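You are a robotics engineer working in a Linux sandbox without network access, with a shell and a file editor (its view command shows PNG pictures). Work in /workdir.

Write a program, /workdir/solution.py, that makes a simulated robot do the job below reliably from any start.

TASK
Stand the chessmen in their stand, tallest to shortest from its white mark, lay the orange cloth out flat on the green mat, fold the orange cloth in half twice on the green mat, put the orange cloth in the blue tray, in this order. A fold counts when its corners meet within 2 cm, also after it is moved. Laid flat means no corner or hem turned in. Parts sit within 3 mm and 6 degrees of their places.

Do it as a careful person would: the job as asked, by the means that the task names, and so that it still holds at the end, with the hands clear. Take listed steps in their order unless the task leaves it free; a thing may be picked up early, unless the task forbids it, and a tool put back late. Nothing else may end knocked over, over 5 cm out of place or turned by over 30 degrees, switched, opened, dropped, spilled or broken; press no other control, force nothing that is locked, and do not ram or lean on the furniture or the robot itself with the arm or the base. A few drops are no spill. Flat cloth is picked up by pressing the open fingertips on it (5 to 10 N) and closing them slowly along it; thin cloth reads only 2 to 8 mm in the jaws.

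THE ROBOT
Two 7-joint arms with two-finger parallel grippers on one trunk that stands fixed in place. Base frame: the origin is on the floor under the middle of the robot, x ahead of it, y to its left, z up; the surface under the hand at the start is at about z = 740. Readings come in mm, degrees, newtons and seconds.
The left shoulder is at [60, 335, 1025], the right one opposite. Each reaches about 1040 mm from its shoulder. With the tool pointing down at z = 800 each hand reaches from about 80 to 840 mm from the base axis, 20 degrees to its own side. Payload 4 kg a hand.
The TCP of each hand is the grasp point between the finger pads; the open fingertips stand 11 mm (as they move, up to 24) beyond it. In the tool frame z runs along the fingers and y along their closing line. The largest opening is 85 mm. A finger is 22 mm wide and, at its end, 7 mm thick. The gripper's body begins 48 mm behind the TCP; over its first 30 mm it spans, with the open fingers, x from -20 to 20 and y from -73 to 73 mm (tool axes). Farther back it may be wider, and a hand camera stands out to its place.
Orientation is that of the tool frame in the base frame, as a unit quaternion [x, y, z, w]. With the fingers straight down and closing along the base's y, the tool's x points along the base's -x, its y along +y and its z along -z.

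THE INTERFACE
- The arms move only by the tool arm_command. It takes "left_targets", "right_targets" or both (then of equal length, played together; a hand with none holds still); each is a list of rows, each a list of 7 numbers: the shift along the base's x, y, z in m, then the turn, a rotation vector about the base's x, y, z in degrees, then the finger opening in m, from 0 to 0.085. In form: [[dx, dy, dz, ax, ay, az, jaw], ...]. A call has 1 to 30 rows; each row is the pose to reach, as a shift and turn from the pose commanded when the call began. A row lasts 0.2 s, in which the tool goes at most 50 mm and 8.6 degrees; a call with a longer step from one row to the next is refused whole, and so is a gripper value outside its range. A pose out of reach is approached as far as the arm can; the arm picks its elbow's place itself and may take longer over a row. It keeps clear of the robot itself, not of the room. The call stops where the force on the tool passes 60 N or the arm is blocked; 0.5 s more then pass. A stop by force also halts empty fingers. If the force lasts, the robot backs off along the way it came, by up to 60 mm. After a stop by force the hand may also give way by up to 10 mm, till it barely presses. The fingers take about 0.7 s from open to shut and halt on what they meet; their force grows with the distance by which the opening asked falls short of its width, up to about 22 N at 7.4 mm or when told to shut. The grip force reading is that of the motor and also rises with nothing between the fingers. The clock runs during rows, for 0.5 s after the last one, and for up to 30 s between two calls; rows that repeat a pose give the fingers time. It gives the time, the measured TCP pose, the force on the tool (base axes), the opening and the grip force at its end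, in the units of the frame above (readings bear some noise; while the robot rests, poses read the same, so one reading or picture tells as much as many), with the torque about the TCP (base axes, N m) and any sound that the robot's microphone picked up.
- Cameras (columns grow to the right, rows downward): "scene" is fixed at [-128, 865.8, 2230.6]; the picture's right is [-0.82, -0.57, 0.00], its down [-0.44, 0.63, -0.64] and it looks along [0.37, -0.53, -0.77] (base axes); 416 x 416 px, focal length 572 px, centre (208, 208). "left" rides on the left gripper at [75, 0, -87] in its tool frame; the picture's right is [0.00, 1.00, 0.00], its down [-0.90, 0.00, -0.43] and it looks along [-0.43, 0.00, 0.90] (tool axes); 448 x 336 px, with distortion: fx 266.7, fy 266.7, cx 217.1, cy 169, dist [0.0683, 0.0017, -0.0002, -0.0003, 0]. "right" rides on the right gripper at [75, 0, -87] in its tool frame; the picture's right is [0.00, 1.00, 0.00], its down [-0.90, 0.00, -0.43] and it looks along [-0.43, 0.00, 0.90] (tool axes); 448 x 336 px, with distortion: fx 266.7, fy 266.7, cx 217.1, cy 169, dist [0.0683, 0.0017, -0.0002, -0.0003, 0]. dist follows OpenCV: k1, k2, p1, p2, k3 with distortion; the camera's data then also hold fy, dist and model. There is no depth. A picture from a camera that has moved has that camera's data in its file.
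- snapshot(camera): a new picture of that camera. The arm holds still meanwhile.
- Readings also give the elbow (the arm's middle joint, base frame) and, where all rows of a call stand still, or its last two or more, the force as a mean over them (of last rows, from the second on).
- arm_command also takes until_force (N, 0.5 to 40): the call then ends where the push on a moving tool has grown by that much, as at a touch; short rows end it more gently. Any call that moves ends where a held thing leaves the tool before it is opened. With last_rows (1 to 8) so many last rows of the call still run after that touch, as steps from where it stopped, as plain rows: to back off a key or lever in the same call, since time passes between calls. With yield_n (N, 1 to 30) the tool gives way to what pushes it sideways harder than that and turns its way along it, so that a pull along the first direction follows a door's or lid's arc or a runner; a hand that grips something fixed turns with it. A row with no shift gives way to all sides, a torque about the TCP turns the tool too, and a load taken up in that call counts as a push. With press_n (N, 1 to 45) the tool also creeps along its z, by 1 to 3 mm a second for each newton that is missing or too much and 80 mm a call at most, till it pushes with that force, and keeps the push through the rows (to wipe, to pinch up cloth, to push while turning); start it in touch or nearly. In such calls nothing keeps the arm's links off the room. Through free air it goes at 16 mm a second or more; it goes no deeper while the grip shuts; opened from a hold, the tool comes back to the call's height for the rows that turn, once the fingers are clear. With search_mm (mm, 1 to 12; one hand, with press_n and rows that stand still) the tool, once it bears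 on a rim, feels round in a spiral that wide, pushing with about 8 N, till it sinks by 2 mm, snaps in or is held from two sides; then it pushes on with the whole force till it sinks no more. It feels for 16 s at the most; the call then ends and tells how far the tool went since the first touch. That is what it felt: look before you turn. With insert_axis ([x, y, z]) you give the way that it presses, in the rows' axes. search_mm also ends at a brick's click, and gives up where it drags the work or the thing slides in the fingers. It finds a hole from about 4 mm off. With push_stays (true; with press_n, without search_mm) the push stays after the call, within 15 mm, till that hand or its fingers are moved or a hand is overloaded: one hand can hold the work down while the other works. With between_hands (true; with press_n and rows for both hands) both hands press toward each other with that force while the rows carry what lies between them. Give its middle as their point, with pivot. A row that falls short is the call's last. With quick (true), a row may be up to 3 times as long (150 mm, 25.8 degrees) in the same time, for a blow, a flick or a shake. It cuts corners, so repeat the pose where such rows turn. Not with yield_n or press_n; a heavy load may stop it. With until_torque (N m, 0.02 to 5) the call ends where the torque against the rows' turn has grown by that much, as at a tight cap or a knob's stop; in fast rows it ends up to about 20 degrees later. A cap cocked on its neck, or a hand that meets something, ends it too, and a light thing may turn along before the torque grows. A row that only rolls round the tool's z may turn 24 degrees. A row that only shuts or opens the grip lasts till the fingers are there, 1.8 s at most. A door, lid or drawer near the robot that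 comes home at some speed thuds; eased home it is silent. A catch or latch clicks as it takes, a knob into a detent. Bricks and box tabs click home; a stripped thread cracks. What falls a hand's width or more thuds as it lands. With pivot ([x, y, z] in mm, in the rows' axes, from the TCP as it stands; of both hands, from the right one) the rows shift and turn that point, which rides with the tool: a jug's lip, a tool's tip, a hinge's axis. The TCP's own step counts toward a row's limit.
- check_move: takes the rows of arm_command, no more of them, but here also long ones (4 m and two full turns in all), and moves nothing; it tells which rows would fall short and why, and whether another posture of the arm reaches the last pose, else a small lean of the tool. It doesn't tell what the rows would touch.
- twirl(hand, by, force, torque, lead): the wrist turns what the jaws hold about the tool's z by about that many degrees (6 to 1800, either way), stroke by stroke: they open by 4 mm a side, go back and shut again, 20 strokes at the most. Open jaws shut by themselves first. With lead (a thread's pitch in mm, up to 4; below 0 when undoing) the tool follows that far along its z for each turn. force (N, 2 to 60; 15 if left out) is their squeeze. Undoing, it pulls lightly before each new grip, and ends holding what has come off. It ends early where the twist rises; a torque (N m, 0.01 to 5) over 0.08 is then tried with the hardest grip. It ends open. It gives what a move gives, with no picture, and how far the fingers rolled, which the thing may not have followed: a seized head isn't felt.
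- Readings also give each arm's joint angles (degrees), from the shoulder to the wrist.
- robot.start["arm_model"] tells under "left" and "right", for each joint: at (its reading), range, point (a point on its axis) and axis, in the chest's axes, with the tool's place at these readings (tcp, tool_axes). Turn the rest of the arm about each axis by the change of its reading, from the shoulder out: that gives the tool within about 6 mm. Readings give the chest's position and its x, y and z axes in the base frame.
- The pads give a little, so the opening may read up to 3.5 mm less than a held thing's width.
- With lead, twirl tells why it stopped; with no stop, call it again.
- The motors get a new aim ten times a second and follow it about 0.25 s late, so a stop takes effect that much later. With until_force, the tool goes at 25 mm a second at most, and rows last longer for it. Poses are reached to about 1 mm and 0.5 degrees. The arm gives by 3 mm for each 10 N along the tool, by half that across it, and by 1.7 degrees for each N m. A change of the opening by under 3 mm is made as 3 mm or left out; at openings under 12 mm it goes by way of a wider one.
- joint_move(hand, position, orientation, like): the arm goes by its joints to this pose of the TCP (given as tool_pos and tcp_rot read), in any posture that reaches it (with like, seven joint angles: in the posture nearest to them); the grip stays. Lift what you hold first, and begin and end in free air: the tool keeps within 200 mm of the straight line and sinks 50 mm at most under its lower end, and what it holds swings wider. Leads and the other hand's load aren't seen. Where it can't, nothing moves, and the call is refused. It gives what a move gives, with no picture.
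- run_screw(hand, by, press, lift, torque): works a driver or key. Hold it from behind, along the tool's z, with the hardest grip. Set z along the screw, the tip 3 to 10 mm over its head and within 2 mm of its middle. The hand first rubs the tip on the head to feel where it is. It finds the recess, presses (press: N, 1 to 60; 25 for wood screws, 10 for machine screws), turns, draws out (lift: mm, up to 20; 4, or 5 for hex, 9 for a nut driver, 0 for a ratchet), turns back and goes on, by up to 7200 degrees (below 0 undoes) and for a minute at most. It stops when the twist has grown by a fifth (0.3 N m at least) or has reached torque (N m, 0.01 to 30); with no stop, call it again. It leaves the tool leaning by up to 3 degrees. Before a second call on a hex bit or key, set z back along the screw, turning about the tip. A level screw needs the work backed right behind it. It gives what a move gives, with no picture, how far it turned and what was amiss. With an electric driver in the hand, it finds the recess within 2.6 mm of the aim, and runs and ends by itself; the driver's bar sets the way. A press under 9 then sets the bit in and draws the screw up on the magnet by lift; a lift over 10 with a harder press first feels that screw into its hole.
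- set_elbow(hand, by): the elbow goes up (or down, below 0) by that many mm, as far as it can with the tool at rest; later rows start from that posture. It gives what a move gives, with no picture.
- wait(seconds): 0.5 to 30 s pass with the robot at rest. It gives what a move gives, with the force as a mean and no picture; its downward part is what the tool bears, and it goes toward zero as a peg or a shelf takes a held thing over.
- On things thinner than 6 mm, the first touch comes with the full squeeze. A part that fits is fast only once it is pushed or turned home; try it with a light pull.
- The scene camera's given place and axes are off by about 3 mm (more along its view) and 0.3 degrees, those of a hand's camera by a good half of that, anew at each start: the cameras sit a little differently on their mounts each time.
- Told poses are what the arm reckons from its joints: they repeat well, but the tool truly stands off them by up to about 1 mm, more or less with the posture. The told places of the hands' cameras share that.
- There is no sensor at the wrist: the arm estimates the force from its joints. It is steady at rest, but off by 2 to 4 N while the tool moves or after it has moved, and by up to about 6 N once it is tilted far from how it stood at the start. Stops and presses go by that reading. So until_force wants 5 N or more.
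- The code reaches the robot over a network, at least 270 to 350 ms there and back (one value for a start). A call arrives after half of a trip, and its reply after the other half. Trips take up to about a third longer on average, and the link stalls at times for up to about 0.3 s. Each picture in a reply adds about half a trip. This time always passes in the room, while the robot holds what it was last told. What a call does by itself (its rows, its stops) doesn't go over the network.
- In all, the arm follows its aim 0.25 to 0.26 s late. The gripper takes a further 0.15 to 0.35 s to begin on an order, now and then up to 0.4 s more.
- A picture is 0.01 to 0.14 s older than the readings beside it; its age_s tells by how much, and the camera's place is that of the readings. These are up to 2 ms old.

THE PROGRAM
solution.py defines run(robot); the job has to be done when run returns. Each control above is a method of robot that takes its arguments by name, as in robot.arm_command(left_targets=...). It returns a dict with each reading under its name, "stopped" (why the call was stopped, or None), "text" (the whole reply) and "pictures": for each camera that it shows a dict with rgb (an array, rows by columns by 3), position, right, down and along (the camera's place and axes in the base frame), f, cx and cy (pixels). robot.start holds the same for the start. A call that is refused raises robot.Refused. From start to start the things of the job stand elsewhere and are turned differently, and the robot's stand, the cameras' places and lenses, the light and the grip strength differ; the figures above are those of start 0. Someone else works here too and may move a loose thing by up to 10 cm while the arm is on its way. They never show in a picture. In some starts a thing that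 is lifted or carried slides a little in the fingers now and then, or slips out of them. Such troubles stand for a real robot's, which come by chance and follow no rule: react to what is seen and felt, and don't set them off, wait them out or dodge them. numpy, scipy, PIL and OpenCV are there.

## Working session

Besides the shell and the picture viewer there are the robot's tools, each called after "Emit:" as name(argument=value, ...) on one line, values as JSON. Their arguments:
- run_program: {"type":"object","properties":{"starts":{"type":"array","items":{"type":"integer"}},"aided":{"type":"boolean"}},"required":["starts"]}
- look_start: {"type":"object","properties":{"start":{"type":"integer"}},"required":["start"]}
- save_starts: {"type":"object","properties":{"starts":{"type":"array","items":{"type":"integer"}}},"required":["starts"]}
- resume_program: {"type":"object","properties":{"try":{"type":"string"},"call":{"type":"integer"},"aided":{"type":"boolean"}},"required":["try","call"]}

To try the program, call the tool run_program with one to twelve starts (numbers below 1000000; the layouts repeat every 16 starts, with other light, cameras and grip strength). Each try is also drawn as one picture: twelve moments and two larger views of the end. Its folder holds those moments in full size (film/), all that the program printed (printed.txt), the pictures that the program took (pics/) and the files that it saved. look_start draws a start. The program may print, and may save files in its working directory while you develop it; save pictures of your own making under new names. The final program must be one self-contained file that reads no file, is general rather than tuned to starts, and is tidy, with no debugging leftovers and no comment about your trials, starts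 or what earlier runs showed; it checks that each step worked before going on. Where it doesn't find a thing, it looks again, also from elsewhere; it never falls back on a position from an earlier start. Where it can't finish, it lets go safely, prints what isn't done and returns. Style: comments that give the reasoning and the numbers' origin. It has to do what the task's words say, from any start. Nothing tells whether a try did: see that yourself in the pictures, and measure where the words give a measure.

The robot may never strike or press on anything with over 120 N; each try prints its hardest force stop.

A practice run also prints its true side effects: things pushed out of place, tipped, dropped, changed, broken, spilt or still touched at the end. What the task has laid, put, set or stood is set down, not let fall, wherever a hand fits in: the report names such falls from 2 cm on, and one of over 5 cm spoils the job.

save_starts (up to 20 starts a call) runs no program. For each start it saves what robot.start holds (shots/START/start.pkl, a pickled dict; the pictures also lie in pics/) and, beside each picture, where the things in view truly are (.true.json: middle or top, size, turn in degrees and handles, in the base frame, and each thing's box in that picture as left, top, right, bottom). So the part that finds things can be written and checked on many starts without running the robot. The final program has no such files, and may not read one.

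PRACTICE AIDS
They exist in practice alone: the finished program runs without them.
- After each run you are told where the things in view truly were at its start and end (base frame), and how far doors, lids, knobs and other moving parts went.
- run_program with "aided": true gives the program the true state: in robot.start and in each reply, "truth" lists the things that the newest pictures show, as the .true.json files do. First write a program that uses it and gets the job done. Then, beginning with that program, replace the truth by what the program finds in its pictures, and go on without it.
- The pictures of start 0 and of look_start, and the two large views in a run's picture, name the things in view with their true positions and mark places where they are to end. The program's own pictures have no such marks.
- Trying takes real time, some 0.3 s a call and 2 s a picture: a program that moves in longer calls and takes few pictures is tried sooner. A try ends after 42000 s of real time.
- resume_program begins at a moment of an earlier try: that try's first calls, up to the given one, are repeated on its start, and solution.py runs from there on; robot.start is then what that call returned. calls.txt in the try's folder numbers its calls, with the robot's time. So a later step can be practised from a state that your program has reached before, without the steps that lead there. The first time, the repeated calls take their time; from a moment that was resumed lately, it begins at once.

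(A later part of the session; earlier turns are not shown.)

```bash
cd /workdir && cat dev/parts/80_spread.py
```

```text
# ---- Step 2: laying the cloth out

class Spreading:
    """Opens the cloth in three lays, each of which leaves at its trailing end the corner that the next one needs:
    drawn by one corner it is a kite, by two opposite ones a triangle, and by two neighbours a square."""
    SURE = 0.6                              # a corner's least score
    INSET = 32.0                            # from a corner's tip to where both fingers just stand on the cloth
    ASKEW = {turn: abs(turn) / 15.0 for turn in (0, 15, -15, 30, -30, 45, -45)}     # from square across a corner
    EITHER_WAY = {**ASKEW, **{turn + 180: cost + 0.5 for turn, cost in ASKEW.items()}}
    ANY_WAY = {turn: abs(turn) / 180.0 for turn in range(-165, 181, 15)}
    SQUARE = np.array([(1, 1), (-1, 1), (-1, -1), (1, -1)]) * CLOTH_SIDE / 2

    def __init__(self, work):
        self.work, self.at = work, work.at

    def plan(self, hand, corner):
        return self.work.plan_touch(hand, corner.inside(self.INSET), corner.inward, self.work.PINCH_JAW, self.EITHER_WAY)

    def take(self, hand, corner):
        """Pinches a corner where a close look finds it. Gives 180 if the camera is on the tip's side, else 0."""
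        work = self.work
        for _ in range(2):
            pose, cost = self.plan(hand, corner)
            if cost > 12.0:
                raise LookAgain("there is no room at the corner")
            work.hover({hand: pose})
            close = ClothMap([self.at.look(hand)], corner.tip - 90.0, corner.tip + 90.0)
            MAP(work, close, "close")
            if not close.read(close.cloth, corner.inside(self.INSET) + [(0, 0), (6, 6), (-6, -6)]).any():
                raise LookAgain("the cloth isn't where it was")
            alike = [other for other in close.corners() if other.score > self.SURE and
                     norm(other.tip - corner.tip) < 35.0 and other.inward @ corner.inward > 0.7]
            # Of two that lie on each other, the upper one is the one that isn't free.
            alike.sort(key=lambda other: other.free)
            moved, corner = (norm(alike[0].tip - corner.tip), alike[0]) if alike else (0.0, corner)
            if moved < 15.0:
                break
        pose, _ = self.plan(hand, corner)
        work.hover({hand: pose})
        work.pinch({hand: pose})
        return 180.0 * (toward(pose.yaw) @ corner.inward > 0)

    @staticmethod
    def farthest(cloth, way):
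        """The corner that lies farthest that way; a guess at it if its stripe doesn't show."""
        points = cloth.points
        tip = points[points @ way > (points @ way).max() - 3.0].mean(axis=0)
        inward = heading(points[np.linalg.norm(points - tip, axis=1) < 70.0].mean(axis=0) - tip)
        return Corner(tip, [toward(inward - 45.0), toward(inward + 45.0)], 0.3, False)

    def both(self, middle, height, span, yaws, turn=90.0, lean=0.0):
        """Both hands carrying, on a line through that middle; turn is the way to the left one."""
        return {hand: self.work.carrying(hand, middle + SIDE[hand] * toward(turn) * span / 2, height, yaws[hand],
                                         SIDE[hand] * toward(turn) * lean) for hand in HANDS}

    def play(self, *pairs, **options):
        self.work.carry({hand: [poses[hand] for poses in pairs] for hand in HANDS}, **options)

    def hang(self, middle, height, yaws, span, widest):
        """Lifts the cloth in both hands and moves them apart till it is taut. Gives their yaws and their span."""
        now = {hand: self.at.pose(hand) for hand in HANDS}
        line = now["left"].tips[:2] - now["right"].tips[:2]
        start, turn = now["right"].tips[:2] + line / 2, wrap(heading(line) - 90.0)
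        # Each hand turns to its yaw by the shorter way, which winds no twist into the cloth.
        turns = {hand: wrap(yaws[hand] - now[hand].yaw + turn) - turn for hand in HANDS}
        way = [self.both(start + (middle - start) * part, 70.0 + (height - 70.0) * rise, min(norm(line), span),
                         {hand: now[hand].yaw + turns[hand] * part for hand in HANDS}, 90.0 + turn * (1.0 - part), 8.0)
               for part, rise in ((0.0, 0.0), (0.2, 0.5), (0.6, 1.0), (1.0, 1.0))]
        yaws = {hand: way[-1][hand].yaw for hand in HANDS}
        self.play(*way, self.both(middle, height, span, yaws, lean=8.0), rest=2)
        self.at.follow({hand: [pose] for hand, pose in self.both(middle, height, widest, yaws, lean=8.0).items()},
                       step=2.5, until_force=7.0)
        STATE(self.work, "taut", *HANDS)
        self.at.robot.snapshot(camera="scene")  # DEBUG
        return yaws, norm((self.at.pose("left").tips - self.at.pose("right").tips)[:2]) - 4.0

    def kite(self, cloth):
        """Takes the likeliest corner with the right hand, draws the cloth along the mat's diagonal,
        and takes its tail with the left hand. Gives how the hands are turned on their corners."""
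        work = self.work
        self.at.go_home("left")
        holds = cloth.corners()[:6] + [self.farthest(cloth, toward(angle)) for angle in range(0, 360, 45)]
        turned = {"right": self.take("right", max(holds, key=lambda hold: hold.score - self.plan("right", hold)[1] / 15.0))}
        now, yaw = self.at.pose("right"), -45.0 - turned["right"]
        start, end = self.at.mat.out([(-130.0, 130.0), (165.0, -165.0)])
        rise = [work.carrying("right", now.tips[:2], height, now.yaw) for height in (100.0, 200.0, 300.0, 400.0)]
        work.carry({"right": rise + [work.carrying("right", start, 400.0, yaw)]}, rest=3)
        work.carry({"right": [work.carrying("right", start + (end - start) * part, 360.0 - 325.0 * part, yaw)
                              for part in (0.0, 0.33, 0.66, 1.0)]}, step=30.0)
        LOG("kite")
        kite = work.scan("left", self.at.mat.middle - (175.0, 205.0), self.at.mat.middle + (130.0, 205.0))
        tail = kite.points[np.argmax(np.linalg.norm(kite.points - end, axis=1))]
        turned["left"] = self.take("left", self.farthest(kite, unit(tail - end)))
        return turned

    def triangle(self, turned):
        """Lays the cloth doubled over its diagonal. The left hand keeps its corner; the right one takes the apex."""
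        work, mat = self.work, self.at.mat
        # The line of the hands is 20 mm right of the mat's middle, to keep the left one off the chessmen.
        yaws, span = self.hang(mat.out((-60.0, -20.0)), 290.0, {hand: SIDE[hand] * 90.0 + turned[hand] for hand in HANDS},
                               260.0, 350.0)
        self.play(self.both(mat.out((-150.0, -20.0)), 280.0, span, yaws), rest=2)
        self.play(*[self.both(mat.out((x, -20.0)), height, span, yaws)
                    for x, height in ((-150.0, 215.0), (-70.0, 165.0), (30.0, 100.0), (105.0, 35.0))], step=30.0)
        LOG("triangle")
        self.at.shift({"right": [(0, 0, 0, work.PINCH_JAW)] * 3})
        held = self.at.pose("left").tips[:2]
        lying = work.scan("right", mat.middle - 205.0, mat.middle + (-50.0, 165.0))
        found = [corner for corner in lying.corners() if corner.score > self.SURE
                 and 190.0 < norm(corner.tip - held) < 290.0 and corner.aims_at(held) < 30.0]
        apex = min(found, key=lambda corner: corner.free) if found else self.farthest(lying, toward(180.0))
        turned["right"] = self.take("right", apex)
        return apex.inward @ across(apex.tip - held) < 0

    def square(self, turned, outward):
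        """Hangs the cloth from two neighbouring corners and draws it down flat.
        outward: whether the cloth trails on the robot's side, so that the hands move away from the robot."""
        work, mat, way = self.work, self.at.mat, 1.0 if outward else -1.0
        yaws = {hand: SIDE[hand] * (90.0 - 45.0 * way) + turned[hand] for hand in HANDS}
        yaws, span = self.hang(mat.out((-100.0 * way, 0.0)), 305.0, yaws, 200.0, 250.0)
        LOG("lay", outward, yaws, span)
        self.play(self.both(mat.out((-168.0 * way, 0.0)), 290.0, span, yaws, lean=8.0), rest=2)
        # The lower hem first brushes over the mat, which turns its corners back, before the rest comes down on it.
        self.play(*[self.both(mat.out((x * way, 0.0)), height, span, yaws, lean=lean) for x, height, lean in
                    ((-168.0, 255.0, 8.0), (-95.0, 220.0, 8.0), (0.0, 140.0, 8.0), (85.0, 30.0, 3.0), (110.0, 8.0, 0.0))], step=30.0)
        work.unpinch(*HANDS)
        work.draw({hand: toward(mat.turn) * way * 18.0 for hand in HANDS})
        work.rise(*HANDS)

    # -- The last wrinkles

    def is_flat(self, outline):
        """Every side has its full length and shows its stripe all along, and the mat shows all around."""
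        return (all(corner.free for corner in outline.corners) and not outline.folds() and outline.cloth.openness > 0.955
                and outline.sides.min() > CLOTH_SIDE - 7.0 and self.at.past_mat(outline.points).max() < -8.0)

    def nearer_hand(self, xy):
        return "left" if self.at.mat.within(xy)[1] > 0 else "right"

    def slide(self, strokes):
        """strokes: (place, shift, the way of a ridge to spread there or None), the most needed first.
        Each hand does the first one on its side."""
        poses, chosen = {}, {}
        for place, shift, ridge in strokes:
            hand = self.nearer_hand(place)
            if hand not in poses and all(norm(place - other) > 180.0 for other, _, _ in chosen.values()):
                way, turns = (toward(180.0 + 50.0 * SIDE[hand]), self.ANY_WAY) if ridge is None else (ridge, self.EITHER_WAY)
                pose, cost = self.work.plan_touch(hand, place, way, 12.0, turns, poses.get(OTHER[hand]) or self.at.home(OTHER[hand]))
                if cost < 15.0:
                    poses[hand], chosen[hand] = pose, (place, shift, ridge)
        LOG("slide", chosen)
        if not poses:
            return
        self.at.go_home(*[hand for hand in HANDS if hand not in poses])
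        self.work.hover(poses)
        self.work.press(poses, 4.0)
        ridged = [hand for hand, (_, _, ridge) in chosen.items() if ridge is not None]
        if ridged:
            self.work.part_fingers(36.0, *ridged)
        self.work.draw({hand: shift for hand, (_, shift, _) in chosen.items()})
        self.work.rise(*poses)

    def smooth(self, outline):
        """Draws corners and hollow hems out to their places on the mat. Pushing them in would only raise wrinkles."""
        strokes, places = [], self.at.mat.out(self.SQUARE * 1.02)
        for corner, after, place, next_place in zip(outline.corners, np.roll(outline.corners, -1), places, np.roll(places, -1, 0)):
            shift, out = place - corner.tip, unit(place - self.at.mat.middle)
            need = shift @ out + 0.7 * abs(shift @ across(out))
            strokes.append((need, (outline.foothold(corner.inside(24.0), 11.0), shift, None if corner.free else corner.inward)))
            inward = across(unit(next_place - place))
            hollow, depth = outline.hollow(corner.tip, after.tip)
            if depth > 25.0:
                strokes.append((depth, (outline.foothold(hollow, 14.0), inward * ((place - hollow) @ inward), None)))
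        self.slide([stroke for need, stroke in sorted(strokes, key=lambda stroke: -stroke[0]) if need > -5.0])

    def unroll(self, outline, fold):
        """What is turned under clings to the mat: drawing the cloth away from it rolls it out."""
        inward, part = unit(outline.inward[fold].mean(axis=0)), outline.points[fold]
        full = CLOTH_SIDE * np.abs(self.at.mat.within(self.at.mat.middle + inward)).sum()
        hidden = float(np.clip(full - (outline.points @ inward).max() + (part @ inward).mean(), 12.0, 45.0))
        LOG("unroll", len(fold), inward, hidden)
        self.slide([(part[len(part) // 2] + inward * 16.0, inward * (2.0 * hidden + 12.0), None)])

    def lift_out(self, outline, fold):
        """A small flap only slides along. Lifted, it drops open, and it is set down trailing."""
        work, inward, depth = self.work, unit(outline.inward[fold].mean(axis=0)), len(fold) / 2.0
        place = outline.foothold(outline.points[fold].mean(axis=0) + inward * (depth + 16.0), 20.0)
        hand = self.nearer_hand(place)
        LOG("lift", len(fold), inward, place)
        self.at.go_home(OTHER[hand])
        pose, cost = work.plan_touch(hand, place, inward, work.PINCH_JAW, self.EITHER_WAY)
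        if cost > 15.0:
            return
        work.hover({hand: pose})
        work.pinch({hand: pose})
        for steps in (((10.0, 2.0 * depth + 45.0),), ((10.0, 2.0 * depth + 10.0), (30.0 + depth, 8.0), (45.0 + depth, 3.0))):
            work.carry({hand: [work.carrying(hand, place + inward * along, height, pose.yaw) for along, height in steps]},
                       step=15.0, rest=2)
            self.at.robot.snapshot(camera=hand)  # DEBUG
        work.unpinch(hand)
        work.rise(hand)

    def tidy(self, outline):
        """Smooths while that opens the cloth further, and then turns out what is still turned in.
        Gives the flat cloth's outline, or None if it doesn't get there."""
        gain, turned_out = 1.0, False
        for touch in range(18):
            folds, before = outline.folds(), outline.cloth.openness
            LOG("OUTLINE", before, outline.sides, [len(fold) for fold in folds], [c.free for c in outline.corners])
            if self.is_flat(outline):
                return outline
            if not turned_out and before < 0.62 or outline.sides.min() < 120.0:
                break
            # Smoothing a hem that is turned under would only roll more of it in.
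            turned_out = bool(folds) and not turned_out and (gain < 0.015 or touch == 0 and len(folds[0]) > 90)
            if not turned_out:
                self.smooth(outline)
            elif len(folds[0]) < 70 and np.linalg.norm(outline.tips - outline.points[folds[0]].mean(axis=0), axis=1).min() < 40.0:
                self.lift_out(outline, folds[0])
            else:
                self.unroll(outline, folds[0])
            outline = Outline(self.work.scan_mat())
            gain = outline.cloth.openness - before
        return None

    def run(self):
        """Gives the flat cloth's outline."""
        cloth = None
        for turn in range(14):
            try:
                cloth = cloth or self.work.find_cloth(turn)
                flat = self.tidy(Outline(cloth)) if cloth.openness > 0.62 else None
                if flat:
                    return flat
                turned = self.kite(self.work.map)
                self.square(turned, self.triangle(turned))
                cloth = self.work.scan_mat()
            except LookAgain as why:
                LOG("LOOK AGAIN", why)
                self.work.put_down()
                cloth = None
        raise GiveUp("the cloth doesn't lie flat on the mat")
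```

```bash
cd /workdir && cat dev/parts/60_cloth_sight.py
```

```text
# ---- Seeing the cloth

CLOTH_SIDE = 295.0
HEM = 6.0                                   # from an edge to the middle of the dark stripe along it


class Corner:
    """A corner's tip, the ways of its two hems, how surely it is a corner, and whether nothing lies under it."""

    def __init__(self, tip, hems, score, free):
        self.tip, self.hems, self.score, self.free = tip, hems, score, free
        self.inward = unit(hems[0] + hems[1])

    def inside(self, depth):
        return self.tip + self.inward * depth

    def aims_at(self, xy):
        """By how many degrees the nearer of its hems misses that place."""
        return min(abs(wrap(heading(hem) - heading(xy - self.tip))) for hem in self.hems)


class ClothMap:
    """The cloth and its hem stripe from above, in cells of 1 mm, each from the picture that sees it best."""

    def __init__(self, pictures, low, high, z=MAT_TOP + 2.0):
        self.grid = Grid(low, high, 1.0)
        points = self.grid.at(z)
        layers = [picture.sample(points, picture.rgb, picture.free) for picture in pictures]
        merits = np.array([(free > 0.99) / np.linalg.norm(points - picture.position, axis=-1)
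                           for picture, (_, free) in zip(pictures, layers)])
        self.seen = merits.max(axis=0) > 0
        rgb = np.take_along_axis(np.array([rgb for rgb, _ in layers]), merits.argmax(axis=0)[None, ..., None], 0)[0]
        rgb = cv2.GaussianBlur(rgb * self.seen[..., None], (0, 0), 0.9)
        self.rgb = rgb  # DEBUG
        self.cloth = ndimage.binary_opening((orange(rgb) > 0.5) & self.seen, iterations=2)
        self.cloth &= largest(ndimage.binary_dilation(self.cloth, iterations=6))
        self.stripe = self.find_stripe(rgb)
        # The way the stripe runs, as a complex number of twice its angle, so that forward and back agree.
        slope = ndimage.gaussian_filter(self.stripe, 1.0, (1, 0)) + 1j * ndimage.gaussian_filter(self.stripe, 1.0, (0, 1))
        self.course = -ndimage.gaussian_filter(slope ** 2, 1.8) / (ndimage.gaussian_filter(abs(slope) ** 2, 1.8) + 1e-4)

    def find_stripe(self, rgb):
        """The stripe is a thin dip in green, of which cloth, mat and table have about as much.
        So is a crease, but that lies in a broad red glow."""
        disc = cv2.getStructuringElement(cv2.MORPH_ELLIPSE, (9, 9))
        red, green_part = np.log(rgb[..., 0] + 10.0), np.log(rgb[..., 1] + 10.0)
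        dip = cv2.morphologyEx(green_part, cv2.MORPH_BLACKHAT, disc)
        hue = cv2.morphologyEx(green_part - red, cv2.MORPH_CLOSE, disc)
        glow = np.median(hue[self.cloth]) - hue if self.cloth.any() else hue
        return ramp(dip, 0.06, 0.2) * (1.0 - ramp(glow, 0.05, 0.14)) * ndimage.binary_erosion(self.cloth)

    def read(self, image, xy):
        """That map's values at those places; 0 off the map."""
        cells = np.round(np.moveaxis(np.asarray(xy) - self.grid.low, -1, 0))
        return ndimage.map_coordinates(np.float32(image), cells.reshape(2, -1), order=0).reshape(cells.shape[1:])

    @property
    def points(self):
        return self.grid.xy[self.cloth]

    @property
    def openness(self):
        return self.cloth.sum() / CLOTH_SIDE ** 2

    def along_stripe(self, xy, ways):
        """How much the stripe shows at those places, or 1 mm beside them, and runs those ways."""
        doubled = (ways[..., 0] + 1j * ways[..., 1]) ** 2
        agreement = self.read(self.course.real, xy) * doubled.real + self.read(self.course.imag, xy) * doubled.imag
        return self.read(cv2.dilate(np.float32(self.stripe), np.ones((3, 3))), xy) * ramp(agreement, 0.3, 0.7)

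    def corners(self):
        """Places from which the stripe runs on in two ways about square to each other, and in no other."""
        places = self.grid.xy[ndimage.binary_dilation(self.stripe > 0.4)]
        if not len(places):
            return []
        ways = np.array([toward(angle) for angle in range(0, 360, 10)])[:, None]
        rays = self.along_stripe(places[:, None, None] + ways * np.arange(5.0, 26.0, 2.0)[:, None], ways)
        arms = np.minimum(rays[..., :5].mean(axis=-1), rays[..., 5:].mean(axis=-1))
        behind = np.roll(rays[..., 1:5].mean(axis=-1), 18, axis=1)
        scores = np.array([(np.minimum(arms, np.roll(arms, -steps, 1)) - np.maximum(behind, np.roll(behind, -steps, 1)))
                           * (1.0 - 0.03 * (steps - 8.5) ** 2) for steps in range(6, 12)]).transpose(1, 0, 2)
        best, found = scores.max(axis=(1, 2)), []
        while best.max() > 0.3:
            # The scores have a flat top: take its middle.
            near = np.linalg.norm(places - places[np.argmax(best)], axis=1) < 10.0
            index, steps, first = np.nonzero(scores[near] > 0.93 * best.max())
            vertex = places[near][index].mean(axis=0)
            hems = [unit(ways[turn % 36, 0].sum(axis=0)) for turn in (first, first + steps + 6)]
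            outer = [not self.read(self.cloth, vertex + np.outer((6, 12, 18), hem) + side * across(hem) * 12.0).any()
                     for hem, side in zip(hems, (-1, 1))]
            # A hem that is folded over bends like a corner, but has its flap on one outer side.
            tip = vertex - unit(hems[0] + hems[1]) * HEM * math.sqrt(2)
            found.append(Corner(tip, hems, best.max() * (0.75, 0.5, 1.0)[sum(outer)], all(outer)))
            best[near] = 0.0
        return sorted(found, key=lambda corner: -corner.score)


class Outline:
    """The rim of a cloth that lies mostly open: its four corners, and where it is a fold instead of a hem."""

    def __init__(self, cloth):
        self.cloth = cloth
        rims, _ = cv2.findContours(np.uint8(cloth.cloth), cv2.RETR_EXTERNAL, cv2.CHAIN_APPROX_NONE)
        rim = cloth.grid.place(max(rims, key=len)[:, 0, ::-1])          # runs with the cloth on its left
        self.points = ndimage.gaussian_filter1d(rim, 2.0, axis=0, mode="wrap")
        ways = ndimage.gaussian_filter1d(rim, 5.0, axis=0, order=1, mode="wrap")
        self.ways = ways / (np.linalg.norm(ways, axis=1, keepdims=True) + 1e-9)
        self.inward = self.ways[:, ::-1] * (-1.0, 1.0)
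        self.corners = self.find_corners()
        self.hem = self.stripe_within(2.0, 12.0)
        for corner in self.corners:
            self.hem |= corner.free & (np.linalg.norm(self.points - corner.tip, axis=1) < 16.0)
        self.hem = ndimage.median_filter(self.hem, 15, mode="wrap")

    def stripe_within(self, near, far):
        """For each point of the rim, whether the stripe runs alongside, that far inside it."""
        places = self.points[:, None] + self.inward[:, None] * np.arange(near, far)[:, None]
        return self.cloth.along_stripe(places, self.ways[:, None]).max(axis=1) > 0.3

    def find_corners(self):
        """Those of the largest quadrilateral in the rim, anticlockwise from the far left one."""
        hull = cv2.approxPolyDP(cv2.convexHull(np.float32(self.points)), 1.0, True)[:, 0].astype(float)
        arms = hull[None] - hull[:, None]
        areas = arms[:, :, None, 0] * arms[:, None, :, 1] - arms[:, :, None, 1] * arms[:, None, :, 0]
        first, third = np.unravel_index(np.argmax(areas.max(axis=2) - areas.min(axis=2)), areas.shape[:2])
        tips = hull[[first, areas[first, third].argmin(), third, areas[first, third].argmax()]]
        tips = np.roll(tips, -np.argmax((tips - tips[[2, 3, 0, 1]]).sum(axis=1)), axis=0)
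        sharp, corners = [corner for corner in self.cloth.corners() if corner.free and corner.score > 0.6], []
        for before, tip, after in zip(np.roll(tips, 1, axis=0), tips, np.roll(tips, -1, axis=0)):
            blunt = Corner(tip, [unit(after - tip), unit(before - tip)], 0.0, False)
            corners.append(next((corner for corner in sharp if norm(corner.tip - tip) < 20.0
                                 and corner.inward @ blunt.inward > 0.7), blunt))
        return corners

    @property
    def tips(self):
        return np.array([corner.tip for corner in self.corners])

    @property
    def sides(self):
        return np.linalg.norm(np.roll(self.tips, -1, axis=0) - self.tips, axis=1)

    def foothold(self, xy, margin):
        """The place nearest to xy that lies on the cloth, that far from its rim."""
        inner = self.cloth.grid.xy[ndimage.distance_transform_edt(self.cloth.cloth) > margin]
        return inner[np.argmin(np.linalg.norm(inner - xy, axis=1))]

    def hollow(self, start, end):
        """The point of the hem between two corners that lies farthest inside their line, and how far."""
        first, last = (np.argmin(np.linalg.norm(self.points - tip, axis=1)) for tip in (start, end))
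        side = (first + np.arange((last - first) % len(self.points) + 1)) % len(self.points)
        depths = (self.points[side] - start) @ across(unit(end - start)) * self.hem[side]
        return self.points[side[np.argmax(depths)]], depths.max()

    def folds(self):
        """The stretches of the rim that show no stripe, as indices of their points, the longest first."""
        order = np.roll(np.arange(len(self.hem)), -np.argmax(self.hem))
        labels, count = ndimage.label(~self.hem[order])
        return sorted((order[labels == label] for label in range(1, count + 1)), key=len, reverse=True)
```

```bash
cd /workdir && cat dev/parts/20_camera.py dev/parts/25_room.py dev/parts/40_station.py
```

```text
# ---- Pictures

class Picture:
    """A hand camera's picture, white balanced, with the geometry that links its pixels to the base frame."""

    def __init__(self, shot, jaw, gains=(1.0, 1.0, 1.0)):
        self.rgb = np.asarray(shot["rgb"], np.float32) * np.float32(gains)
        self.position = np.array(shot["position"], float)
        self.axes = np.array([shot["right"], shot["down"], shot["along"]], float).T
        self.focus = np.array([shot["f"], shot.get("fy", shot["f"])], float)
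        self.centre = np.array([shot["cx"], shot["cy"]], float)
        self.dist = np.array(shot.get("dist", np.zeros(5)), float)
        self.free = self.past_fingers(jaw)
        self.soft = cv2.GaussianBlur(self.rgb, (0, 0), 0.7)        # takes the grain out of colour ratios
        glare = ramp((self.soft / np.float32(gains))[..., :2].min(axis=-1), 228, 245)
        self.brass = np.maximum(brass(self.soft), glare)            # only brass mirrors the lamp so brightly

    def past_fingers(self, jaw):
        """1 where the gripper doesn't hide the view. The outline is the finger's, its links' and the body's."""
        free = np.ones(self.rgb.shape[:2], np.uint8)
        tip, half = tip_length(jaw), jaw / 2
        for side in (-1, 1):
            finger = [(13, half - 2, tip + 3), (13, half + 11, tip + 3), (13, half - 2, tip - 40),
                      (15, half + 24, tip - 36)]
            links = [(15, half - 2, tip - 34), (21, half + 28, tip - 28), (21, 12, -55), (21, 75, -46), (21, 75, -55)]
            for part in (finger, links):
                points = np.array([(sign * x, side * y, z) for x, y, z in part for sign in (-1, 1)])
                outline = self.project((points - CAMERA_AT) @ CAMERA_AXES)
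                cv2.fillConvexPoly(free, cv2.convexHull(np.round(outline).astype(np.int32)), 0)
        free[[0, -1], :], free[:, [0, -1]] = 0, 0
        return free.astype(np.float32)

    def project(self, local):
        depth = np.maximum(local[..., 2], 1e-3)
        x, y = np.clip(local[..., 0] / depth, -2.0, 2.0), np.clip(local[..., 1] / depth, -2.0, 2.0)
        k1, k2, p1, p2, k3 = self.dist
        r2 = np.minimum(x * x + y * y, 1.5)         # the lens model holds only as far as the picture goes
        radial = 1.0 + r2 * (k1 + r2 * (k2 + r2 * k3))
        bent = np.stack([x * radial + 2 * p1 * x * y + p2 * (r2 + 2 * x * x),
                         y * radial + 2 * p2 * x * y + p1 * (r2 + 2 * y * y)], axis=-1)
        return np.where(local[..., 2:] > 1.0, bent * self.focus + self.centre, -1e4)

    def pixels(self, points):
        """Columns and rows of points (..., 3); far off the picture for those behind the camera."""
        return self.project((np.asarray(points, float) - self.position) @ self.axes)

    def rays(self, pixels):
        lens = np.array([[self.focus[0], 0, self.centre[0]], [0, self.focus[1], self.centre[1]], [0, 0, 1]])
        flat = cv2.undistortPoints(np.asarray(pixels, float).reshape(-1, 1, 2), lens, self.dist).reshape(-1, 2)
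        return (np.column_stack([flat, np.ones(len(flat))]) @ self.axes.T).reshape(np.shape(pixels)[:-1] + (3,))

    def sample(self, points, *images):
        """Images of this picture's size, read at points (rows, columns, 3); 0 off the picture."""
        at = self.pixels(points).astype(np.float32)
        return [cv2.remap(np.asarray(image, np.float32), at, None, cv2.INTER_LINEAR) for image in images]


def white_balance(shots):
    """Gains that turn the bare table, the commonest near-grey in wide views, to a grey of 130."""
    colours = np.concatenate([cv2.blur(np.asarray(shot["rgb"], np.float32), (5, 5))[:190:3, ::3].reshape(-1, 3)
                              for shot in shots]) + 1.0
    # The gripper and the floor are dark, and no colour cast is as green as the mat.
    colours = colours[(colours.min(axis=1) > 45) & (colours[:, 1] < 1.14 * colours[:, [0, 2]].max(axis=1))]
    tint = np.log(colours[:, [0, 2]] / colours[:, [1]])
    counts, reds, blues = np.histogram2d(*tint.T, bins=40, range=[[-0.4, 0.4]] * 2)
    red, blue = np.unravel_index(np.argmax(ndimage.gaussian_filter(counts, 1.0)), counts.shape)
    grey = np.abs(tint - [reds[red] + 0.01, blues[blue] + 0.01]).max(axis=1) < 0.05
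    return 130.0 / np.median(colours[grey], axis=0)


def ramp(value, low, high):
    return np.clip((value - low) / (high - low), 0.0, 1.0)


# How much a white balanced colour is that of a thing, from 0 to 1. Each ramp lies midway between the thing's
# own ratio and its neighbours'; the 12 added below keeps the grain of dark places out.

def brass(rgb):
    r, g, b = np.moveaxis(rgb, -1, 0)
    return ramp((np.minimum(r, g) - b) / (np.maximum(r, g) + 12), 0.13, 0.33)


def walnut(rgb):
    r, g, b = np.moveaxis(rgb, -1, 0)
    return ramp((r - g) / (r + 12), 0.04, 0.14) * (1 - ramp(r, 125, 160)) * (1 - ramp((g - b) / (r + 12), 0.22, 0.32))


def green(rgb):
    r, g, b = np.moveaxis(rgb, -1, 0)
    return ramp((g - np.maximum(r, b)) / (g + 12), 0.08, 0.2) * (1 - ramp(r, 90, 110))


def blue(rgb):
    r, g, b = np.moveaxis(rgb, -1, 0)
    return ramp((b - np.maximum(r, g)) / (b + 12), 0.12, 0.26)


def orange(rgb):
    r, g, b = np.moveaxis(rgb, -1, 0)
    return ramp((r - g) / (r + 12), 0.27, 0.4) * ramp((r - b) / (r + 12), 0.45, 0.6)


class Grid:
    """A map of the table seen from above; its rows go along x and its columns along y."""

    def __init__(self, low, high, step):
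        self.low, self.step = np.array(low, float), float(step)
        self.xy = np.moveaxis(np.mgrid[low[0]:high[0]:step, low[1]:high[1]:step], 0, -1).astype(float)

    def at(self, z):
        return np.concatenate([self.xy, np.full(self.xy.shape[:2] + (1,), float(z))], axis=-1)

    def place(self, cells):
        return self.low + np.asarray(cells, float) * self.step

    def mean(self, pictures, colour, z):
        """That colour's share at the height z, over the pictures that see each place."""
        total, seen = 0.0, 1e-3
        for picture in pictures:
            share, free = picture.sample(self.at(z), colour(picture.soft), picture.free)
            total, seen = total + share * free, seen + free
        return np.float32(total / seen)


def climb(score, start, steps, halvings=3):
    """The values near start with the best score, and that score: steps along each, halved when none helps."""
    best, steps = np.array(start, float), np.array(steps, float)
    top = score(best)
    for _ in range(halvings + 1):
        for _ in range(12):
            tried = [best + sign * step for step in np.diag(steps) for sign in (-1, 1)]
            scores = [score(values) for values in tried]
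            if max(scores) <= top:
                break
            best, top = tried[int(np.argmax(scores))], max(scores)
        steps /= 2
    return best, top


class Frame:
    """A middle and a turn on the table."""

    def __init__(self, middle, turn):
        self.middle, self.turn = np.array(middle, float), float(turn)

    def out(self, local):
        """From the frame's axes to the base frame; a height stays as it is."""
        local, u = np.asarray(local, float), toward(self.turn)
        xy = self.middle + local[..., :1] * u + local[..., 1:2] * across(u)
        return np.concatenate([xy, local[..., 2:]], axis=-1)

    def within(self, xy):
        u = toward(self.turn)
        return (np.asarray(xy, float)[..., :2] - self.middle) @ np.array([u, across(u)]).T


def find_rectangle(share, grid, size, turns):
    """Where a map best shows a rectangle of that size with nothing alike around it, and how well (up to 1)."""
    half = math.ceil((norm(size) / 2 + 30) / grid.step)
    offsets = np.moveaxis(np.mgrid[-half:half + 1, -half:half + 1], 0, -1) * grid.step
    best = (None, -1.0)
    for turn in turns:
        beyond = (np.abs(Frame((0, 0), turn).within(offsets)) - np.array(size) / 2).max(axis=-1)
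        inner, outer = 1 - ramp(beyond, -4, 1), ramp(beyond, -1, 4) * (beyond < 16)
        match = cv2.filter2D(share, -1, np.float32(inner / inner.sum() - outer / outer.sum()),
                             borderType=cv2.BORDER_CONSTANT)
        cell = np.unravel_index(np.argmax(match), match.shape)
        if match[cell] > best[1]:
            best = (Frame(grid.place(cell), turn), float(match[cell]))
    return best


# ---- What else is on the table

MAT_SIZE, MAT_TOP = 356.0, TABLE + 4.0
LEAFLET_WIDTH, LEAFLET_HEIGHT, LEAFLET_SLOPE = 420.0, 265.0, 70.0


def paper(rgb):
    r, g, b = np.moveaxis(rgb, -1, 0)
    return ramp((r - b) / (r + 12), 0.025, 0.055) * ramp(b, 100, 120)       # cream: warmer than the table


def find_flat(pictures, colour, z, size):
    """The frame of a square thing of that colour and size, its first axis within 45 degrees of x; or None."""
    grid = Grid(*WORK_AREA, 6.0)
    rough, match = find_rectangle(grid.mean(pictures, colour, z), grid, (size, size), np.arange(-45.0, 45.0, 3.0))
    if match < 0.45:
        return None
    ways = np.repeat([toward(angle) for angle in (0, 90, 180, 270)], 20, axis=0)
    edges = ways * size / 2 + ways[:, ::-1] * np.tile(np.linspace(-0.42, 0.42, 20), 4)[:, None] * size
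    sides = np.array([np.column_stack([edges + ways * gap, np.full(len(edges), z)]) for gap in (-3.0, 3.0)])
    shares = [colour(picture.soft) for picture in pictures]

    def contrast(values):
        read = [p.sample(Frame(values[:2], values[2]).out(sides), share, p.free) for p, share in zip(pictures, shares)]
        return sum(((share[0] - share[1]) * free.min(axis=0)).sum() for share, free in read)

    found, _ = climb(contrast, (*rough.middle, rough.turn), (4.0, 4.0, 1.6))
    return Frame(found[:2], found[2])


def largest(mask):
    labels, count = ndimage.label(mask)
    return labels == 1 + np.argmax(np.bincount(labels.ravel(), minlength=2)[1:])


def find_leaflet(pictures):
    """The middle of the leaflet's foot, with the first axis pointing away from the robot; or None.
    The foot is a line as long as the leaflet is wide, with paper behind it and none in front."""
    grid = Grid(*WORK_AREA, 4.0)
    sheet, best = grid.mean(pictures, paper, TABLE), (None, 0.15)
    offsets = np.moveaxis(np.mgrid[-56:57, -56:57], 0, -1) * grid.step
    for turn in range(-30, 31, 2):
        ahead, along = np.moveaxis(Frame((0, 0), turn).within(offsets), -1, 0)
        behind, before = [(np.abs(ahead - middle) <= half) & (np.abs(along) < LEAFLET_WIDTH / 2)
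                          for middle, half in ((10, 5), (-22, 25))]
        match = cv2.filter2D(sheet, -1, np.float32(behind / behind.sum() - before / before.sum()),
                             borderType=cv2.BORDER_CONSTANT)
        cell = np.unravel_index(np.argmax(match), match.shape)
        if match[cell] > best[1]:
            best = (Frame(grid.place(cell), turn), match[cell])
    return best[0]


def leaflet_points(leaflet):
    if leaflet is None:
        return np.zeros((0, 3))
    rise, along = np.meshgrid(np.arange(0.0, LEAFLET_HEIGHT + 1, 13.0), np.linspace(-0.52, 0.52, 30) * LEAFLET_WIDTH)
    return leaflet.out(np.stack([rise / math.tan(math.radians(LEAFLET_SLOPE)), along, TABLE + rise], -1).reshape(-1, 3))


def clearance(pose, points):
    """The least gap between the hand and those points; below 0 where it would meet them."""
    if not len(points):
        return math.inf
    x, y, z = ((points - pose.p) @ pose.axes).T
    back, half = tip_length(pose.jaw) - z, pose.jaw / 2
    # Half widths of the fingers, their links, the gripper's body and the wrist, going back from the fingertips.
    steps = (0.0, 25.0, 45.0, 60.0, 100.0, 130.0)
    gripper = np.array([np.abs(x) - np.interp(back, steps, (11, 11, 20, 20, 38, 50)),
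                        np.abs(y) - np.interp(back, steps, (half + 8, half + 14, half + 32, half + 45, 73, 50)), -back])
    camera = np.array([np.abs(x - 60.0) - 40.0, np.abs(y) - 35.0, np.abs(z + 100.0) - 30.0])
    return min(float((np.linalg.norm(np.maximum(box, 0.0), axis=0) + np.minimum(box.max(axis=0), 0.0)).min())
               for box in (gripper, camera))


# ---- The robot at its table

class LookAgain(Exception):
    """Things aren't as they were last seen."""


class Station(Arms):
    """The arms with their cameras, and what stays put around them: the mat and the leaflet."""
    POSTURE = [-30.0, 28.0, -55.0, 95.0, 25.0, 72.0, 115.0]        # elbow outward and up; both arms read alike
    VIEWS = {"left": ((370, 300, 15), (580, 300, 15), (520, 150, 90), (520, 380, 90)),         # x, y, yaw
             "right": ((620, -300, -10), (560, -40, 0), (370, -60, 0), (370, -280, -10))}

    def __init__(self, robot):
        super().__init__(robot)
        self.gains, self.mat, self.leaflet = {}, None, None

    def shoot(self, hand):
        reply = self.robot.snapshot(camera=hand)
        self.read["truth"] = reply.get("truth", [])  # DEBUG
        return reply["pictures"][hand]

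    def look(self, hand):
        return Picture(self.shoot(hand), self.width(hand), self.gains[hand])

    def survey(self, hand, turn=0, views=None):
        """Wide views from over the hand's side of the table; each further turn takes them from other places."""
        shift = toward(100.0 * turn) * min(turn, 2) * 25.0
        shots = []
        for x, y, yaw in views or self.VIEWS[hand]:
            xy = np.array([x, y]) + shift
            pose = Pose((*xy, 1060.0), np.clip(yaw, *yaw_range(hand, xy)), jaw=self.jaw[hand])
            self.move(hand, in_reach(hand, pose))
            shots.append(self.shoot(hand))
        if hand not in self.gains:
            self.gains[hand] = white_balance(shots)
        return [Picture(shot, self.width(hand), self.gains[hand]) for shot in shots]

    def get_bearings(self):
        self.go_home(*HANDS)
        for turn in range(3):
            pictures = self.survey("right", turn)
            self.go_home("right")
            pictures += self.survey("left", turn)
            self.mat, self.leaflet = find_flat(pictures, green, MAT_TOP, MAT_SIZE), find_leaflet(pictures)
            LOG("mat", self.mat and (self.mat.middle, self.mat.turn), "leaflet", self.leaflet and (self.leaflet.middle, self.leaflet.turn))
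            if self.mat is not None:
                return
        raise GiveUp("the green mat isn't in view")

    def past_mat(self, xy):
        """How far beyond the mat's edge that is; below 0 on the mat."""
        return np.abs(self.mat.within(xy)).max(axis=-1) - MAT_SIZE / 2

    def ground(self, xy):
        return np.where(self.past_mat(xy) < 0, MAT_TOP, TABLE)

    def on_leaflet(self, xy):
        """Whether a place lies behind the leaflet's foot, where its printed chessmen would seem to be."""
        if self.leaflet is None:
            return False
        ahead, along = self.leaflet.within(xy)
        return ahead > -6.0 and abs(along) < LEAFLET_WIDTH / 2 + ahead

    def home(self, hand):
        return Pose((380.0, 420.0 * SIDE[hand], 1040.0), 50.0 * SIDE[hand], jaw=self.jaw[hand])

    def go_home(self, *hands):
        """Up and out of the way, in the posture that the yaw ranges count on."""
        for hand in hands:
            now, home = self.pose(hand), self.home(hand)
            if norm(now.p - home.p) < 5.0 and abs(now.yaw - home.yaw) < 5.0:
                continue
            if now.p[2] < 950:
                self.move(hand, in_reach(hand, now.but(p=(*now.p[:2], 960.0))))
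            try:
                self.note(self.robot.joint_move(hand=hand, position=list(home.p), like=self.POSTURE,
                                                orientation=list(Rotation.from_matrix(home.axes).as_quat())))
            except self.robot.Refused as error:
                LOG("joint_move refused", error)
                self.move(hand, home)
```

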